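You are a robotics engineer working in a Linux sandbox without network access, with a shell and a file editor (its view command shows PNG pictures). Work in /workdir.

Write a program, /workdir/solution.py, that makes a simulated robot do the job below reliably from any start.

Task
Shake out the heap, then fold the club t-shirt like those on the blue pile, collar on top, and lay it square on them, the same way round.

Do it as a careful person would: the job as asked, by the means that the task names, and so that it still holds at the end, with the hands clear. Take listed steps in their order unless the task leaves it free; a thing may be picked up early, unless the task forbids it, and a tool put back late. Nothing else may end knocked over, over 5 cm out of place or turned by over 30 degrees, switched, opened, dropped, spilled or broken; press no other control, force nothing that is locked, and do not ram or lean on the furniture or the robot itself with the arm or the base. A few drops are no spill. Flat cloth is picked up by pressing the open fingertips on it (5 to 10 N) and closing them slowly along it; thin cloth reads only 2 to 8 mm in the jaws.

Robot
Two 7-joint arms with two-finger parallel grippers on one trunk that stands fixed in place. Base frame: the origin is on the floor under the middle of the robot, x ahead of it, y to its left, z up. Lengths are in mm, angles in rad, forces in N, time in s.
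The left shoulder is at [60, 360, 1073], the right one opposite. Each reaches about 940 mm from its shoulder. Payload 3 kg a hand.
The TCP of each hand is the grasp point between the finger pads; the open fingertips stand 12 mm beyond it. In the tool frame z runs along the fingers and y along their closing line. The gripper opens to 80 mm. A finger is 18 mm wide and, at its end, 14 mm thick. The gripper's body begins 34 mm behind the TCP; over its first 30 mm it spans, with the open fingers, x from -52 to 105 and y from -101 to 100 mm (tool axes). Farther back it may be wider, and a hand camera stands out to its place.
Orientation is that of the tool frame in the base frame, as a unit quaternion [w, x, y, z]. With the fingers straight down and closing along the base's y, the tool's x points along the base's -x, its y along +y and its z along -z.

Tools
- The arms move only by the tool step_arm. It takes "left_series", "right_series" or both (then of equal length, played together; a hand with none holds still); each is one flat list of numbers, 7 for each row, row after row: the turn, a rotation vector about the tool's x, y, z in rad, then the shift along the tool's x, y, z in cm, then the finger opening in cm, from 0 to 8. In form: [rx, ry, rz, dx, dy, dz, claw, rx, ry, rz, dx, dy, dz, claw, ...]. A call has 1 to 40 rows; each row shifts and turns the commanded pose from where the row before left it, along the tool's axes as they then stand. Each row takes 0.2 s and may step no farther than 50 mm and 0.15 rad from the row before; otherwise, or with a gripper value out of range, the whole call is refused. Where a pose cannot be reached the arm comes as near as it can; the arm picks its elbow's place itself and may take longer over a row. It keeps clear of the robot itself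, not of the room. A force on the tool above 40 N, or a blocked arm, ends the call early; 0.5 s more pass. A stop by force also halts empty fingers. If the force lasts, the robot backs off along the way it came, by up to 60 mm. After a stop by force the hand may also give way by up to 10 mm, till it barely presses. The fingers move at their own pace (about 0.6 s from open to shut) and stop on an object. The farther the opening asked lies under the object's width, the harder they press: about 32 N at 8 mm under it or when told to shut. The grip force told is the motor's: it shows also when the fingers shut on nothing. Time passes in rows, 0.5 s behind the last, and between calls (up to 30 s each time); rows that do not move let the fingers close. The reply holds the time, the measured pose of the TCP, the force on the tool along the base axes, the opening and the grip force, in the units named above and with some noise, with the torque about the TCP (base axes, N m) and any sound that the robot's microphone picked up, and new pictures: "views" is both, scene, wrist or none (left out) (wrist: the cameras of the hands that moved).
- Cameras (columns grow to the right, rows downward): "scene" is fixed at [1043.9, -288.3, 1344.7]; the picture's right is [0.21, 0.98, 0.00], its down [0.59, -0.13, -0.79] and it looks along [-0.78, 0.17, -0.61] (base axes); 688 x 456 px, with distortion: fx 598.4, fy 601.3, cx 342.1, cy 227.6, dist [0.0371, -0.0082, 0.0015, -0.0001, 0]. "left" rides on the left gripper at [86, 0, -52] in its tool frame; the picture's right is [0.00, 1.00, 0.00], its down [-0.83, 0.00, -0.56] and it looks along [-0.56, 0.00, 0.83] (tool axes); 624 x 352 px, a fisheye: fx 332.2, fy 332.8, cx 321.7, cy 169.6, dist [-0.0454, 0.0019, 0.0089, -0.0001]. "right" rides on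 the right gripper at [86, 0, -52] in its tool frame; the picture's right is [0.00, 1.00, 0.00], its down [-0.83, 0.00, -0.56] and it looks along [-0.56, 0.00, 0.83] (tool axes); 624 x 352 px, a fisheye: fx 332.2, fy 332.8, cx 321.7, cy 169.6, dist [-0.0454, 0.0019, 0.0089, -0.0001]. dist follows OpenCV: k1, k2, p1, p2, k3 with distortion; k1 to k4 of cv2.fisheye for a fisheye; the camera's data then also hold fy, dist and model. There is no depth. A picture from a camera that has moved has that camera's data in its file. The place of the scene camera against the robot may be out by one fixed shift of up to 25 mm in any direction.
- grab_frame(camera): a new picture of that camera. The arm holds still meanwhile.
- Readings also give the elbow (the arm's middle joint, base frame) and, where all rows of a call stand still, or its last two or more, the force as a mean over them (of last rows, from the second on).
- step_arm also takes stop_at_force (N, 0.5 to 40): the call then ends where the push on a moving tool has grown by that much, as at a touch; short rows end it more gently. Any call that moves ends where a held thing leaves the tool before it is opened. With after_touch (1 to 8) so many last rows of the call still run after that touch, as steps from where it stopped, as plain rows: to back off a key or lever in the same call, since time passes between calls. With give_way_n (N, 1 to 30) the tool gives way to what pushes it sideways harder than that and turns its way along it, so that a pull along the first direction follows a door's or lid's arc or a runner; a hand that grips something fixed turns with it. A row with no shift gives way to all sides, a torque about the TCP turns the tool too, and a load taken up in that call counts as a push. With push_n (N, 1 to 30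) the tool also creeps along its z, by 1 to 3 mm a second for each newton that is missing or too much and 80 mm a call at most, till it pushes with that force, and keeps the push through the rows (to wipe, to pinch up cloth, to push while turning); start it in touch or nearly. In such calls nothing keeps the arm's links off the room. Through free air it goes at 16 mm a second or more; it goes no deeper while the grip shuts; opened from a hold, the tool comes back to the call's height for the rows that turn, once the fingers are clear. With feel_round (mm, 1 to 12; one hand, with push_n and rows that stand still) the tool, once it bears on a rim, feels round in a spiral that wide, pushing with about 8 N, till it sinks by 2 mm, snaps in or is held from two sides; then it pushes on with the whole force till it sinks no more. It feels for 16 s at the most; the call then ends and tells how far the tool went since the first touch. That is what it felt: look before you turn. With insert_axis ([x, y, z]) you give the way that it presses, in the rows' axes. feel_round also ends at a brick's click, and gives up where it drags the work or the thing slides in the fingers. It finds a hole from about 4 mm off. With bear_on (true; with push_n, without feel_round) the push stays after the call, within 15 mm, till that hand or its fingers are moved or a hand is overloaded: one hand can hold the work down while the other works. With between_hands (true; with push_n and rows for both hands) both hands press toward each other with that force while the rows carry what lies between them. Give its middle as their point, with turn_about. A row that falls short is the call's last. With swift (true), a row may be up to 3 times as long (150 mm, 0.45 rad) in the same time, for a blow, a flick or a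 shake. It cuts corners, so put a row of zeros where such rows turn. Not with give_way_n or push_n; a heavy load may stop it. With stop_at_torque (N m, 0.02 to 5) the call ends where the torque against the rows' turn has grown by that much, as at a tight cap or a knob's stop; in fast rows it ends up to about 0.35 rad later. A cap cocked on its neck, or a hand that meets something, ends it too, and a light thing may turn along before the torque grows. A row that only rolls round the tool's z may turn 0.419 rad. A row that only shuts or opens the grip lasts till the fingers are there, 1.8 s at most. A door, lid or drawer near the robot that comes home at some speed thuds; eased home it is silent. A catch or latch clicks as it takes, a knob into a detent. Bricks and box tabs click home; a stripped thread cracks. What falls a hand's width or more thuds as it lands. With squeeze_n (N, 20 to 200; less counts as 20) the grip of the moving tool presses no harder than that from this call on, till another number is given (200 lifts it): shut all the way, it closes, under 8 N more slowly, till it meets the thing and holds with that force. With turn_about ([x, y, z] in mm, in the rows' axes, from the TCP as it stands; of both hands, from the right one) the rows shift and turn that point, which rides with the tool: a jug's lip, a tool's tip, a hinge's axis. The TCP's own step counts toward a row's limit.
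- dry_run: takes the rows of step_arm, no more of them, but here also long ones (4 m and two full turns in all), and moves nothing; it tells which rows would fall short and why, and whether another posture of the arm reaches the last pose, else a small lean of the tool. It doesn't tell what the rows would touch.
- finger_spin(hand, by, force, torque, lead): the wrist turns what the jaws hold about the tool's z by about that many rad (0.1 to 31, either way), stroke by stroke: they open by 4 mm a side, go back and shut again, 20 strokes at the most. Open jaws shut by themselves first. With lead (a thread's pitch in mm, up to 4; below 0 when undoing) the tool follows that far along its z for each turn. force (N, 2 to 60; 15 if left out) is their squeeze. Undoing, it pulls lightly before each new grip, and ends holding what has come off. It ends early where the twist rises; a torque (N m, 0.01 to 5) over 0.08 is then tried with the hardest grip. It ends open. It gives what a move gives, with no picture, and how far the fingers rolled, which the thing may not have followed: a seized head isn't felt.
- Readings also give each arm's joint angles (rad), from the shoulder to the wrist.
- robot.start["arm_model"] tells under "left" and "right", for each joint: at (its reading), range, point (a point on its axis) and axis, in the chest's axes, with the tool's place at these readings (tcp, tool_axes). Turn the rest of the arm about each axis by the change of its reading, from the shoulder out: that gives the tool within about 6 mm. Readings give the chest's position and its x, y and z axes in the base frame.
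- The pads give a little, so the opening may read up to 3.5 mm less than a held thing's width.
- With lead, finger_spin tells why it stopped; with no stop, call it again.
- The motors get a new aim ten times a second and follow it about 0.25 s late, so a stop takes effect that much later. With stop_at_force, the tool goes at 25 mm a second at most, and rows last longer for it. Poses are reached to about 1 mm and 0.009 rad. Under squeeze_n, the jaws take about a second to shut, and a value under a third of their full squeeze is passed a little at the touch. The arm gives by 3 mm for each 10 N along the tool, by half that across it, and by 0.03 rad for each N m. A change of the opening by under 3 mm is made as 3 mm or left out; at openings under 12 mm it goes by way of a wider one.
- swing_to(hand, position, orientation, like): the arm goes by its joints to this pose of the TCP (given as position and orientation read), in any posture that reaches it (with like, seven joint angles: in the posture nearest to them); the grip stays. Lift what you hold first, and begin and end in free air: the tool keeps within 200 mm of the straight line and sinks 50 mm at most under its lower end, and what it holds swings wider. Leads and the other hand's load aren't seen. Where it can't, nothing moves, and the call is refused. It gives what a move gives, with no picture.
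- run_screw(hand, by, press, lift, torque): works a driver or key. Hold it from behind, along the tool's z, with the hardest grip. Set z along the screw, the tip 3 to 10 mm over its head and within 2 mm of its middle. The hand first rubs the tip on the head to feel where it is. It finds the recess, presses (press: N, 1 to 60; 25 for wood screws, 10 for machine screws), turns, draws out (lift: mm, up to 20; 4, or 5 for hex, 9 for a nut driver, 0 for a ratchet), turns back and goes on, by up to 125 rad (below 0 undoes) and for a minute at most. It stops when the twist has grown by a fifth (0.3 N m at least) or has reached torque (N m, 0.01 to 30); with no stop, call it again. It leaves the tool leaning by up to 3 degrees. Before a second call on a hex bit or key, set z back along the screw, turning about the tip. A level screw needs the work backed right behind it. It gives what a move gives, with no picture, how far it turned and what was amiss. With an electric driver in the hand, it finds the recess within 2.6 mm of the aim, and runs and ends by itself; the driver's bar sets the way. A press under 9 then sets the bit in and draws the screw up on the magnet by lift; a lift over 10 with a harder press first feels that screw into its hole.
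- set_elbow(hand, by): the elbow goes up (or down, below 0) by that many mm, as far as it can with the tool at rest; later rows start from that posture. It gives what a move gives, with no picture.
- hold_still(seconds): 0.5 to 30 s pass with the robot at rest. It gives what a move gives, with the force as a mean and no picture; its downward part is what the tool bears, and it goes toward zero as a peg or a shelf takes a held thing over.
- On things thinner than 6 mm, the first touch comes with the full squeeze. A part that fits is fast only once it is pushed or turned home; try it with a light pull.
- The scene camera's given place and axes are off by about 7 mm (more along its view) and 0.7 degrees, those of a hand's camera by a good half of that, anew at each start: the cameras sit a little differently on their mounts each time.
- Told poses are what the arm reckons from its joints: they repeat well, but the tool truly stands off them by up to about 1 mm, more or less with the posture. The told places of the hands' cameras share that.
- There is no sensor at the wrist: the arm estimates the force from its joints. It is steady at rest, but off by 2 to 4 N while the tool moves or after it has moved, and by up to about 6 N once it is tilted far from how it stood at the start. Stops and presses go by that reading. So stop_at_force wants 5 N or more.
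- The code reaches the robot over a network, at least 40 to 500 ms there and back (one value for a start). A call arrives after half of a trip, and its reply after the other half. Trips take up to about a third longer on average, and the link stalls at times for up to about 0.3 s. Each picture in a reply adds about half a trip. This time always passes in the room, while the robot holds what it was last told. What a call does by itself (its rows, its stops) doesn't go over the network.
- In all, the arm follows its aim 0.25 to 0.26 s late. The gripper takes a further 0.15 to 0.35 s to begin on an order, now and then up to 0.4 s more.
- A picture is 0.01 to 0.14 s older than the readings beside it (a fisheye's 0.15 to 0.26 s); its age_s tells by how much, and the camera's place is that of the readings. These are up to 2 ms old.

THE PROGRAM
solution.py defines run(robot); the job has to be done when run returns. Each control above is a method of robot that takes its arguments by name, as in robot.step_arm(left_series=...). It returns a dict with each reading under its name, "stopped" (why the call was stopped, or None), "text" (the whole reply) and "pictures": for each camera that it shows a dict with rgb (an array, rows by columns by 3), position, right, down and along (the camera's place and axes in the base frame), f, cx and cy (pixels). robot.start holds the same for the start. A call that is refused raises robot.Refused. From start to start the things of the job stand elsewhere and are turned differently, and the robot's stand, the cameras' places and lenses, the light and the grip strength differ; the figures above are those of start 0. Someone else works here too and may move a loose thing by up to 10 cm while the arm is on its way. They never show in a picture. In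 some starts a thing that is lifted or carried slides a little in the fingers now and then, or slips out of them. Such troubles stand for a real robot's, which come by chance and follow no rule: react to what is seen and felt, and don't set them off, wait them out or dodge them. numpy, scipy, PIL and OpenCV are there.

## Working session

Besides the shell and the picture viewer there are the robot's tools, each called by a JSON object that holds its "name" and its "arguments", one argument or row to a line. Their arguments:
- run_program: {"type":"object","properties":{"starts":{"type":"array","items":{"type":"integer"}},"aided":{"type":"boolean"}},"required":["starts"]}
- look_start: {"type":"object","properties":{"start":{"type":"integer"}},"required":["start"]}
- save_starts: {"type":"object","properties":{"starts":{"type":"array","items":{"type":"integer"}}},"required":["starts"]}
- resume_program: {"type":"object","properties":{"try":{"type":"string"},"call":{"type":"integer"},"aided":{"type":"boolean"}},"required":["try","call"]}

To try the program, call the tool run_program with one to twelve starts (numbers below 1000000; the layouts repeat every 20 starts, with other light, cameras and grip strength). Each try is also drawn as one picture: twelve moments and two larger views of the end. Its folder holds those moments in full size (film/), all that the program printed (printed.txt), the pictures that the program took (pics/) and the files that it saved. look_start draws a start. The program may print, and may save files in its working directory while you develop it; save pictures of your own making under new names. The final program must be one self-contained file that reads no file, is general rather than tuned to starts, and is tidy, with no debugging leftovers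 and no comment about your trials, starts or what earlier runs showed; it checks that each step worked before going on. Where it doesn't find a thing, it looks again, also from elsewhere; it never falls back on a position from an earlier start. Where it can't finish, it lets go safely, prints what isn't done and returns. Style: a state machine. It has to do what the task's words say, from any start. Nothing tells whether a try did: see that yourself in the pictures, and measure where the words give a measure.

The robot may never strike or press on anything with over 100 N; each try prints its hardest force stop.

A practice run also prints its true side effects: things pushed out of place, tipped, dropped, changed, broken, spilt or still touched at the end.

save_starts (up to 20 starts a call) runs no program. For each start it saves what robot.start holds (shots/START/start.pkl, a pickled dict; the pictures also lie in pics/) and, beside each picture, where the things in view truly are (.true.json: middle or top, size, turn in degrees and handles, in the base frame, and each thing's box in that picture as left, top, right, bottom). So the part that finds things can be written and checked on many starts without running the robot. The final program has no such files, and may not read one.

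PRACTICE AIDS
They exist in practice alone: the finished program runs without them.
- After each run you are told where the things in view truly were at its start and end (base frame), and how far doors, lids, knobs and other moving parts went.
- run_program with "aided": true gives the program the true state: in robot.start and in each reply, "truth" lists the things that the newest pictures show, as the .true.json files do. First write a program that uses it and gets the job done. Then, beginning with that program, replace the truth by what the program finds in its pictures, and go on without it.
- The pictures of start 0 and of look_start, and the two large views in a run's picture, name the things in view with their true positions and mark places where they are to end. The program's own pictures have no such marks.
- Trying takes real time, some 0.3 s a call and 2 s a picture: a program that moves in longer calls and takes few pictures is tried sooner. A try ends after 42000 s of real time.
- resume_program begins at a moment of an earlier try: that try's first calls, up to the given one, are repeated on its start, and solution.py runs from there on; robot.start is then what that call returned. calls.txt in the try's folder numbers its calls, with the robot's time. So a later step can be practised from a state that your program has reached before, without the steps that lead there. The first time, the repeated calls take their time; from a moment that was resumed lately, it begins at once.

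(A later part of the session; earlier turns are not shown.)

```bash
        self.slide_pile(self.home, (16, 16, 8), self.home[1] - 60)
        return None

    def recover(self):
        a = self.arms
        held = [h for h in HANDS if a.holds(h)]
        a.rows = {h: [] for h in HANDS}
        self.let_go(HANDS)
        a.play()
        return self.spread

    def run(self, state=None):
        state = state or self.find_pile
        self.fresh = False
        while state:
            fresh = self.fresh
            try:
                state = state()
            except Lost as trouble:
                print(trouble)
                state = self.recover
            except Stuck as trouble:
                print('Not done:', trouble)
                state = None
            self.fresh = self.fresh and not fresh


def run(robot):
    Job(robot).run()
E
cat > tools/tail.py <<'E'


# ================================================================ practice only
import sys as _sys, time as _time
_T0 = _time.time()
_play = Arms.play
def _noisy_play(self, views=None, **options):
    want = {h: self.pose[h][0] for h in HANDS if self.rows[h]}; n = max(map(len, self.rows.values())); t = self.reply['t']
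    ok = _play(self, views, **options); L = self.reply
    f = _sys._getframe(1); name = f.f_code.co_name if f.f_code.co_name != 'carry' else f.f_back.f_code.co_name
    if n: print(f" {name[:9]} n{n} {L['t']:.0f}+{L['t'] - t - n * .2:.1f}", *[f"{h[0]}{np.round(L[h + '_position']).astype(int).tolist()}e{norm(V(*L[h + '_position']) - want[h]):.0f} g{L[h + '_finger_gap']:.1f}".replace(', ', ',') for h in want], (L['stopped'] or '')[8:70])
    return ok
Arms.play = _noisy_play
def _trace(name):
    f = getattr(Job, name)
    def g(self, *a):
        r = f(self, *a); L = self.arms.reply
        if name == 'identify': print('  fit', round(r[0], 2), np.round(r[1]), r[2], 'up' if a[0].face_up else 'down', 'area', int(area(a[0].mask) / 1000))
        elif name == 'lies_ready': print('  ready', r, np.round(self.errors))
        elif name == 'check_strip': print('  strip', np.round(self.errors, 2))
        elif name == 'see_pile': print('  board', np.round(self.board), [(t['centre'][:2], round(t['yaw'] + 90)) for t in L.get('truth') or [] if t['name'] == 'shirt board'])
        elif name == 'see_shirt':
            for t in L.get('truth') or []:
                if t['name'] == 'club t-shirt': print('  own', str(np.array(t['own_corners'] + [t['neck']], int).tolist()).replace(' ', ''), t.get('lies_open'))
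        else: print('==', name, '->', r and r.__name__, f'r{_time.time() - _T0:.0f}')
        return r
    g.__name__ = name; setattr(Job, name, g)
for _n in 'identify lies_ready check_strip see_pile see_shirt clear_table shake_out hang_from_tip stretch_ends spread fold_far_side bring_pile lay_on_pile check_result return_pile'.split(): _trace(_n)
E
python3 - <<'E'
s=open('/workdir/sim/cloth.py').read()
s=s.replace("PAT=dict(hem=(185,0),pit=(185,300),cuff=(215,272),tip=(280,368),sh=(175,440),neck=(52,482),fd=48,bd=12)","PAT=dict(hem=(180,0),pit=(180,282),cuff=(209,250),tip=(268,350),sh=(152,422),neck=(54,465),fd=55,bd=18)")
open('/workdir/sim/cloth.py','w').write(s)
s=open('/workdir/sim/run.py').read()
s=s.replace("CL=dict(c=16.,seam=.6,comp=.12)","CL=dict(h=16.,c=12.,seam=.6,comp=.12)")
open('/workdir/sim/run.py','w').write(s)
E
cat > tools/build.sh <<'E'
#!/bin/bash
cd /workdir; cat core.py tools/tail.py > dev.py
E
chmod +x tools/build.sh; tools/build.sh; tools/two.sh dev.py 18 1 11 2; cut -c1-150 f1.txt; grep -E '!!|==|fit|ready|strip|real|Error|Not' f2.txt | cut -c1-150
```

```text
 look n6 2+0.8 l[620,154,1157]e1 g80.0 r[450,-420,1130]e1 g80.0 
  board [648. 225.  13.] [([646.0, 224.0], 13)]
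 push n28 9+1.5 l[595,368,930]e1 g80.0 
 look n15 13+1.1 l[623,528,1155]e1 g80.0 
  board [629. 522.  -6.] [([628.0, 521.0], -6)]
== clear_table -> shake_out r3
 look n11 17+1.2 l[584,86,1186]e0 g80.0 r[620,-262,1180]e1 g80.0 
  own [[611,-330,741],[562,-292,741],[709,-171,741],[723,-212,769],[640,-159,788]] None
 shake_out n10 20+1.5 l[449,420,1130]e1 g80.0 r[638,-210,871]e1 g0.0 
 shake_out n5 22+1.0 r[638,-211,835]e1 g2.0 
 hang_and_ n12 26+1.1 r[630,80,1240]e1 g2.0 
 shake n9 28+1.0 r[630,79,1239]e1 g2.0 
== shake_out -> hang_from_tip r16
 look n32 36+1.1 l[583,86,1186]e1 g80.0 r[620,-262,1180]e1 g80.0 
  own [[730,34,741],[548,33,741],[555,-32,741],[690,-173,741],[580,-286,776]] None
 pinch n18 41+1.5 l[450,420,1130]e0 g80.0 r[617,67,774]e1 g2.8 
 hang_and_ n13 45+1.1 r[630,80,1370]e0 g2.8 
 shake n9 48+1.0 r[630,79,1369]e1 g2.8 
== hang_from_tip -> stretch_ends r36
 look n41 58+2.1 l[583,86,1186]e1 g80.0 r[620,-262,1180]e1 g80.0 
  own [[555,-206,741],[602,-337,746],[575,-24,778],[617,31,763],[659,23,750]] None
 pinch n20 63+1.5 l[637,35,774]e1 g7.5 r[596,-374,774]e1 g3.0 
 swing_pai n10 66+1.1 l[621,176,1180]e0 g7.5 r[620,-236,1180]e1 g3.0 
 tauten n5 69+1.6 l[621,210,1181]e35 g7.5 r[619,-270,1179]e35 g3.0 in row 3 (left hand): the force on the tool changed by as much
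 tauten n1 70+1.0 l[620,203,1180]e1 g7.5 r[619,-263,1180]e0 g3.0 
 shake n9 73+1.0 l[621,202,1180]e1 g7.5 r[619,-263,1180]e1 g3.0 
== stretch_ends -> spread r62
 look n43 84+2.1 l[583,86,1185]e1 g80.0 r[620,-262,1181]e0 g80.0 
  own [[626,13,741],[539,-134,741],[596,-23,745],[438,212,741],[538,190,769]] None
  fit 0.46 [ 565. -144.  100.] -1 up area 63
 pinch n17 89+1.5 l[641,74,774]e1 g5.9 r[504,-136,774]e0 g6.1 
 swing_pai n12 92+1.1 l[620,85,1299]e1 g5.9 r[620,-165,1300]e0 g6.1 
 tauten n4 94+1.6 l[620,115,1300]e20 g5.9 r[621,-195,1300]e20 g6.1 in row 3 (right hand): the force on the tool changed by as muc
 tauten n1 96+0.9 l[620,106,1300]e1 g5.9 r[621,-187,1300]e1 g6.1 
 shake n9 98+1.1 l[620,106,1300]e1 g5.9 r[620,-186,1300]e1 g6.1 
 fold_over n37 107+1.1 l[516,107,772]e1 g5.9 r[517,-187,772]e0 g6.1 
== spread -> spread r97
 look n11 110+1.0 l[583,85,1186]e1 g80.0 r[620,-262,1180]e0 g80.0 
  own [[558,52,756],[549,-139,742],[572,78,759],[733,30,744],[529,138,763]] None
  fit 0.45 [ 596.  185. -104.] 1 down area 61
  ready False [109.  71. 142.  68.  19.]
 pinch n18 115+1.5 l[712,42,774]e1 g3.2 r[505,-169,774]e1 g4.1 
 swing_pai n12 119+1.1 l[619,108,1299]e1 g3.2 r[620,-189,1300]e1 g4.1 
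 tauten n2 121+1.6 l[619,135,1299]e1 g3.2 r[621,-214,1300]e1 g4.1 
 shake n9 124+1.0 l[618,134,1300]e1 g3.2 r[621,-214,1300]e1 g4.1 
 fold_over n37 132+1.1 l[516,135,772]e1 g3.2 r[518,-215,772]e1 g4.1 
== spread -> spread r124
 look n11 135+1.1 l[583,86,1185]e1 g80.0 r[620,-262,1181]e0 g80.0 
  own [[437,-64,769],[454,-259,741],[679,-195,741],[508,121,787],[633,80,759]] None
  fit 0.62 [ 516. -310.   85.] -1 up area 84
 pinch n21 141+1.5 l[591,106,774]e1 g2.6 r[661,-174,774]e1 g2.4 
 swing_pai n11 144+1.0 l[617,104,1299]e1 g2.6 r[622,-184,1300]e0 g2.4 
 tauten n3 146+1.6 l[616,135,1300]e1 g2.6 r[623,-214,1300]e0 g2.4 
 shake n9 149+1.0 l[617,135,1299]e1 g2.6 r[623,-214,1300]e1 g2.4 
 fold_over n37 158+1.2 l[516,135,772]e1 g2.6 r[517,-215,772]e0 g2.4 
== spread -> spread r148
 look n20 163+1.0 l[583,86,1185]e1 g80.0 r[620,-262,1181]e1 g80.0 
  own [[736,34,781],[719,-192,746],[608,-197,782],[547,245,743],[553,73,773]] None
  fit 0.6 [ 578. -181.   86.] -1 down area 82
  ready False [ 42.  28. 140.  25.  25.]
 pinch n18 168+1.5 l[541,231,774]e1 g4.3 r[743,30,776]e1 g4.7 
 swing_pai n14 172+1.1 l[621,102,1300]e0 g4.3 r[619,-182,1300]e1 g4.7 
 tauten n3 174+1.7 l[620,134,1300]e1 g4.3 r[619,-215,1299]e1 g4.7 
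 shake n9 177+1.0 l[621,135,1299]e1 g4.3 r[619,-215,1300]e0 g4.7 
 fold_over n37 186+1.1 l[517,135,772]e1 g4.3 r[517,-215,772]e0 g4.7 
== spread -> spread r175
 look n11 189+1.0 l[583,85,1185]e2 g80.0 r[619,-262,1181]e1 g80.0 
  own [[554,-191,796],[580,-305,741],[739,-42,741],[553,113,786],[546,150,755]] None
  fit 0.68 [ 568. -296.   94.] -1 up area 94
 pinch n18 194+1.6 l[728,-36,774]e1 g3.0 r[574,-277,774]e0 g3.5 
 swing_pai n12 197+1.0 l[618,103,1300]e1 g3.0 r[622,-183,1300]e0 g3.5 
 tauten n3 200+1.6 l[618,134,1300]e1 g3.0 r[622,-215,1300]e0 g3.5 
 shake n9 202+1.0 l[617,135,1299]e1 g3.0 r[622,-215,1300]e1 g3.5 
 fold_over n37 211+1.2 l[516,134,772]e1 g3.0 r[516,-215,772]e1 g3.5 
== spread -> spread r198
 look n11 214+1.0 l[583,85,1185]e1 g80.0 r[620,-262,1181]e1 g80.0 
  own [[562,-221,776],[541,-206,756],[560,81,758],[790,-16,776],[627,160,741]] None
  fit 0.75 [ 440. -258.   69.] -1 down area 104
  ready False [77. 82. 15. 33. 83.]
 pinch n17 219+1.5 l[784,-25,777]e1 g2.4 r[579,-216,774]e1 g9.3 
 swing_pai n14 223+1.1 l[573,51,1340]e2 g2.4 r[665,-204,1340]e1 g9.3 
 shake n9 226+1.0 l[573,51,1340]e1 g2.4 r[666,-204,1340]e1 g9.3 
 fold_over n44 237+2.1 l[588,50,771]e1 g2.4 r[487,-202,772]e0 g9.3 
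== spread -> spread r223
 look n12 240+1.0 l[584,86,1185]e0 g80.0 r[620,-262,1181]e0 g80.0 
  own [[492,-363,773],[520,-321,741],[715,-53,755],[617,-77,751],[490,39,753]] None
  fit 0.63 [ 586.   61. -119.] 1 down area 87
  ready False [ 19.  38. 139. 136.  49.]
 pinch n17 245+1.6 l[709,-48,774]e1 g4.7 r[569,-331,774]e1 g5.3 
 swing_pai n12 248+1.0 l[619,118,1300]e1 g4.7 r[621,-198,1300]e0 g5.3 
 tauten n2 250+1.2 l[618,135,1300]e1 g4.7 r[621,-214,1300]e1 g5.3 
 shake n9 253+1.1 l[619,134,1300]e1 g4.7 r[622,-214,1300]e1 g5.3 
 fold_over n37 261+1.1 l[516,134,772]e1 g4.7 r[517,-215,771]e1 g5.3 
== spread -> spread r246
 look n11 265+1.0 l[583,85,1185]e1 g80.0 r[620,-262,1180]e0 g80.0 
  own [[519,-247,760],[585,-220,758],[537,38,752],[741,-84,749],[614,117,747]] None
  fit 0.55 [572. 166. -88.] 1 down area 75
  ready False [112. 108. 126.  13.   8.]
 pinch n20 270+1.5 l[720,-83,776]e1 g4.5 r[518,-257,774]e0 g7.3 
 swing_pai n12 274+1.1 l[618,93,1299]e1 g4.5 r[622,-173,1300]e1 g7.3 
 tauten n3 276+1.9 l[617,126,1300]e9 g4.5 r[622,-206,1300]e9 g7.3 in row 3 (left hand): the force on the tool changed by as much
 tauten n1 277+1.0 l[618,118,1300]e1 g4.5 r[622,-198,1300]e1 g7.3 
 shake n9 280+1.0 l[618,118,1300]e1 g4.5 r[622,-198,1300]e1 g7.3 
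 fold_over n37 289+1.1 l[518,118,772]e1 g4.5 r[517,-198,772]e0 g7.3 
== spread -> spread r278
 look n11 292+1.1 l[584,86,1185]e1 g80.0 r[620,-262,1180]e0 g80.0 
  own [[531,-160,788],[444,-126,743],[740,-98,756],[526,104,745],[587,117,750]] None
  fit 0.58 [ 357. -260.   60.] -1 up area 79
 pinch n21 298+1.5 l[733,-84,776]e1 g4.3 r[468,-186,774]e1 g12.2 
 swing_pai n13 301+1.0 l[620,102,1300]e1 g4.3 r[620,-182,1300]e0 g12.2 
 tauten n3 303+1.4 l[620,120,1300]e15 g4.3 r[620,-200,1300]e14 g12.2 in row 3 (left hand): the force on the tool changed by as much
 tauten n1 304+1.0 l[619,112,1300]e1 g4.3 r[620,-193,1300]e0 g12.2 
 shake n9 307+1.0 l[619,113,1300]e1 g4.3 r[620,-193,1299]e1 g12.2 
 fold_over n37 316+1.2 l[516,112,771]e1 g4.3 r[517,-193,772]e0 g12.2 
== spread -> spread r310
 look n11 319+1.0 l[583,86,1185]e1 g80.0 r[620,-262,1180]e1 g80.0 
  own [[461,-239,747],[529,-310,741],[598,-13,755],[635,-136,741],[563,-26,742]] None
  fit 0.41 [ 572.    4. -135.] 1 down area 52
  ready False [ 31.  34. 156. 139.  99.]
 pinch n25 326+1.6 l[633,-94,774]e1 g4.3 r[544,-294,774]e0 g6.3 
 swing_pai n12 329+1.0 l[622,70,1300]e0 g4.3 r[619,-150,1300]e0 g6.3 
 tauten n5 332+2.0 l[622,114,1299]e21 g4.3 r[618,-194,1300]e20 g6.3 in row 4 (left hand): the force on the tool changed by as much
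 tauten n1 333+1.0 l[622,106,1300]e0 g4.3 r[618,-186,1300]e1 g6.3 
 shake n9 336+1.0 l[622,106,1299]e1 g4.3 r[618,-187,1300]e1 g6.3 
 fold_over n37 344+1.1 l[517,107,772]e1 g4.3 r[517,-186,772]e1 g6.3 
== spread -> spread r345
 look n19 349+1.1 l[583,87,1186]e1 g80.0 r[620,-262,1182]e1 g80.0 
  own [[623,-181,741],[576,-202,748],[558,-82,743],[593,123,759],[527,110,746]] None
  fit 0.39 [ 331. -245.   48.] -1 down area 54
  ready False [ 90. 197. 113.  83. 186.]
 pinch n15 354+1.5 l[614,102,774]e1 g5.7 r[630,-155,774]e1 g8.3 
 swing_pai n11 357+1.0 l[620,89,1300]e1 g5.7 r[620,-169,1300]e0 g8.3 
 tauten n4 359+1.5 l[620,117,1300]e18 g5.7 r[620,-196,1301]e19 g8.3 in row 3 (right hand): the force on the tool changed by as muc
 tauten n1 361+1.0 l[620,109,1301]e1 g5.7 r[620,-188,1300]e1 g8.3 
 shake n9 363+1.0 l[620,109,1301]e1 g5.7 r[620,-188,1300]e1 g8.3 
 fold_over n37 372+1.2 l[518,109,772]e1 g5.7 r[517,-188,771]e1 g8.3 
== spread -> spread r374
 look n11 375+1.0 l[584,86,1186]e0 g80.0 r[621,-262,1181]e1 g80.0 
  own [[523,-320,770],[549,-289,743],[693,-53,777],[543,-28,745],[473,37,749]] None
  fit 0.48 [ 240. -178.   11.] 0 up area 75
 pinch n18 380+1.5 l[675,-38,774]e0 g6.1 r[579,-312,774]e0 g5.9 
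 swing_pai n12 384+1.1 l[617,105,1300]e0 g6.1 r[624,-185,1300]e1 g5.9 
 tauten n2 386+1.7 l[616,135,1300]e1 g6.1 r[624,-215,1300]e1 g5.9 
 shake n9 389+1.0 l[616,135,1300]e0 g6.1 r[624,-215,1300]e0 g5.9 
 fold_over n37 397+1.2 l[517,135,772]e0 g6.1 r[517,-215,772]e0 g5.9 
== spread -> spread r397
 look n12 401+1.0 l[584,85,1186]e1 g80.0 r[620,-262,1181]e0 g80.0 
  own [[472,-224,765],[507,-173,758],[550,116,761],[660,-86,750],[595,107,741]] None
  fit 0.52 [ 288. -220.   58.] -1 down area 67
  ready False [ 72. 139.  39. 119. 129.]
 pinch n18 406+1.5 l[640,7,775]e1 g4.1 r[480,-218,774]e0 g14.0 
 swing_pai n12 409+1.1 l[620,98,1300]e1 g4.1 r[620,-178,1300]e0 g14.0 
 tauten n3 412+1.8 l[620,135,1301]e1 g4.1 r[621,-215,1300]e1 g14.0 
 shake n9 414+1.0 l[620,135,1300]e1 g4.1 r[620,-215,1300]e0 g14.0 
 fold_over n37 423+1.2 l[518,135,772]e1 g4.1 r[518,-215,772]e1 g14.0 
== spread -> spread r431
 look n12 426+1.0 l[584,87,1186]e1 g80.0 r[620,-262,1181]e0 g80.0 
  own [[602,-282,769],[530,-235,779],[641,-101,743],[544,-26,755],[481,29,745]] None
  fit 0.36 [ 695.  117. -140.] 1 down area 49
  ready False [160. 169. 159. 151. 146.]
 pinch n21 432+1.5 l[576,-14,774]e1 g5.7 r[589,-294,774]e1 g14.2 
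 swing_pai n12 436+1.1 l[618,100,1300]e1 g5.7 r[622,-181,1299]e1 g14.2 
 tauten n3 438+1.7 l[618,135,1301]e1 g5.7 r[623,-215,1300]e1 g14.2 
 shake n9 441+1.0 l[618,135,1300]e1 g5.7 r[623,-216,1300]e1 g14.2 
 fold_over n37 449+1.2 l[518,135,772]e1 g5.7 r[517,-215,772]e0 g14.2 
== spread -> spread r467
 look n19 454+1.0 l[583,86,1186]e0 g80.0 r[620,-262,1180]e0 g80.0 
  own [[621,-225,1168],[580,-256,970],[627,-219,749],[632,-180,842],[562,-169,766]] None
  fit 0.3 [538. 113. -79.] 1 down area 41
  ready False [230. 284.  31.  88. 244.]
   !! short left call 111 t=458.7 row 17 by 89 mm 0.16 rad at [ 824. -151.  842.] q [ 0.59  1.73  0.    0.5  -0.   -0.21  0.02]
   !! hand body hits left t=459.0 [ 806. -137.  818.]
 pinch n27 461+1.8 l[788,-119,845]e101 g0.0 r[577,-325,774]e1 g9.8 
the cloth is not in the fingers
   !! short left call 112 t=462.0 row 1 by 5 mm 0.02 rad at [ 788. -119.  893.] q [ 1.01  1.72 -1.3   1.01  0.21 -0.58  1.21]
 recover n3 463+1.2 l[796,-120,940]e8 g40.0 r[577,-325,869]e1 g40.0 
 look n18 468+1.2 l[585,76,1186]e10 g80.0 r[620,-262,1181]e0 g80.0 
  own [[671,-440,766],[512,-359,759],[623,-218,745],[652,-195,766],[558,-176,749]] None
  fit 0.38 [ 533. -136.  -93.] 1 down area 52
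  ready False [  7.  67. 207. 189. 101.]
 pinch n17 473+1.5 l[686,-167,776]e1 g6.5 r[681,-434,774]e0 g10.6 
 swing_pai n13 476+1.0 l[619,94,1300]e1 g6.5 r[621,-174,1300]e1 g10.6 
 tauten n3 479+2.0 l[619,135,1301]e1 g6.5 r[621,-215,1300]e0 g10.6 
 shake n9 482+1.1 l[619,135,1301]e1 g6.5 r[621,-216,1300]e1 g10.6 
 fold_over n37 490+1.1 l[517,136,772]e1 g6.5 r[518,-215,772]e1 g10.6 
== spread -> spread r515
 look n11 494+1.0 l[583,86,1185]e1 g80.0 r[620,-262,1180]e0 g80.0 
  own [[526,-174,771],[565,-164,741],[559,110,778],[505,108,784],[456,165,748]] None
Not done: the shirt could not be laid flat
real 518 {'t': 494, 'awake': 391, 'lo': [-59.0, -626.0], 'hi': [-83.0, -466.0], 'z': [-72.0, 23.0], 'neck': [-134.0, -371.0], 'board': [-18.0, 296.0, 
== clear_table -> shake_out r3
== shake_out -> hang_from_tip r16
== hang_from_tip -> stretch_ends r37
== stretch_ends -> spread r63
  fit 0.47 [ 286. -197.   59.] -1 down area 58
  ready False [  7. 143.  49. 127. 141.]
== spread -> spread r96
  fit 0.76 [490. 187. -76.] 1 down area 104
  ready False [28. 83. 59. 31. 98.]
== spread -> spread r121
  fit 0.63 [571. 190. -89.] 1 down area 86
  ready False [79. 69. 84.  7. 29.]
== spread -> spread r145
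  fit 0.78 [477. 181. -76.] 1 down area 106
  ready False [16. 81. 12. 47. 92.]
== spread -> spread r171
  fit 0.68 [ 562. -268.   90.] -1 down area 93
  ready False [86. 90. 46. 11.  9.]
== spread -> spread r195
  fit 0.54 [ 597. -248.   88.] -1 down area 73
  ready False [101.  98. 112.  34.  19.]
== spread -> spread r220
  fit 0.51 [518. 270. -85.] 1 down area 71
  ready False [159. 154.  54.  67.  95.]
== spread -> spread r251
  fit 0.43 [ 402. -181.   52.] -1 down area 58
  ready False [ 71. 105. 136.  50. 101.]
== spread -> spread r281
  fit 0.35 [ 612. -189.   92.] -1 down area 48
  ready False [157. 120. 141.  36.  14.]
== spread -> spread r314
  fit 0.36 [ 582.  236. -124.] 1 down area 49
  ready False [ 69.  73. 180. 162. 100.]
== spread -> spread r339
  fit 0.52 [ 573.  131. -111.] 1 down area 71
  ready False [ 55.  68. 140. 140.  65.]
== spread -> spread r362
  fit 0.5 [ 616.  141. -117.] 1 down area 68
  ready False [ 84.  89. 122. 118.  48.]
== spread -> spread r386
  fit 0.54 [ 328. -283.   51.] -1 down area 72
  ready False [ 79. 169.  47.  82. 157.]
== spread -> spread r407
  fit 0.56 [610. 194. -93.] 1 down area 76
  ready False [126. 124. 100.   8.  30.]
== spread -> spread r430
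  fit 0.53 [ 382. -280.   60.] -1 down area 72
  ready False [ 42. 188.  28.  52. 188.]
== spread -> spread r455
  fit 0.56 [ 594.   35. -125.] 1 down area 76
  ready False [ 21.  25. 137. 132.  71.]
== spread -> spread r488
Not done: the shirt could not be laid flat
real 492 {'t': 466, 'awake': 374, 'lo': [-239.0, -619.0], 'hi': [-206.0, -452.0], 'z': [-62.0, 2.0], 'neck': [-142.0, -446.0], 'board': [-4.0, 297.0, 
```

```bash
cd /workdir && ls -la && wc -l core.py && nproc && free -g
```

```text
total 164
drwxr-xr-x 10 agent agent  4096 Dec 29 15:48 .
drwxr-xr-x 22 root  root   4096 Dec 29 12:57 ..
-rw-r--r--  1 agent agent 36465 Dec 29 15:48 core.py
-rw-r--r--  1 agent agent 38452 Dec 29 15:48 dev.py
-rw-r--r--  1 agent agent 12032 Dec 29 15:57 f1.txt
-rw-r--r--  1 agent agent 11488 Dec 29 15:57 f2.txt
drwxr-xr-x  4 agent agent  4096 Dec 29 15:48 fruns
-rw-r--r--  1 agent agent  3644 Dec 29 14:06 meter.txt
drwxr-xr-x  2 agent agent  4096 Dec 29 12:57 pics
drwxr-xr-x 12 agent agent  4096 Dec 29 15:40 runs
drwxr-xr-x 22 agent agent  4096 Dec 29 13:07 shots
drwxr-xr-x  3 agent agent  4096 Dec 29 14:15 sim
-rw-r--r--  1 agent agent 14503 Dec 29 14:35 solution.py
drwxr-xr-x  3 agent agent  4096 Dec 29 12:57 start0
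drwxr-xr-x  3 agent agent  4096 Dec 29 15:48 tools
drwxr-xr-x  2 agent agent  4096 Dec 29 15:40 view
844 core.py
2
               total        used        free      shared  buff/cache   available
Mem:               3           0           3           0           0           3
Swap:              0           0           0
```

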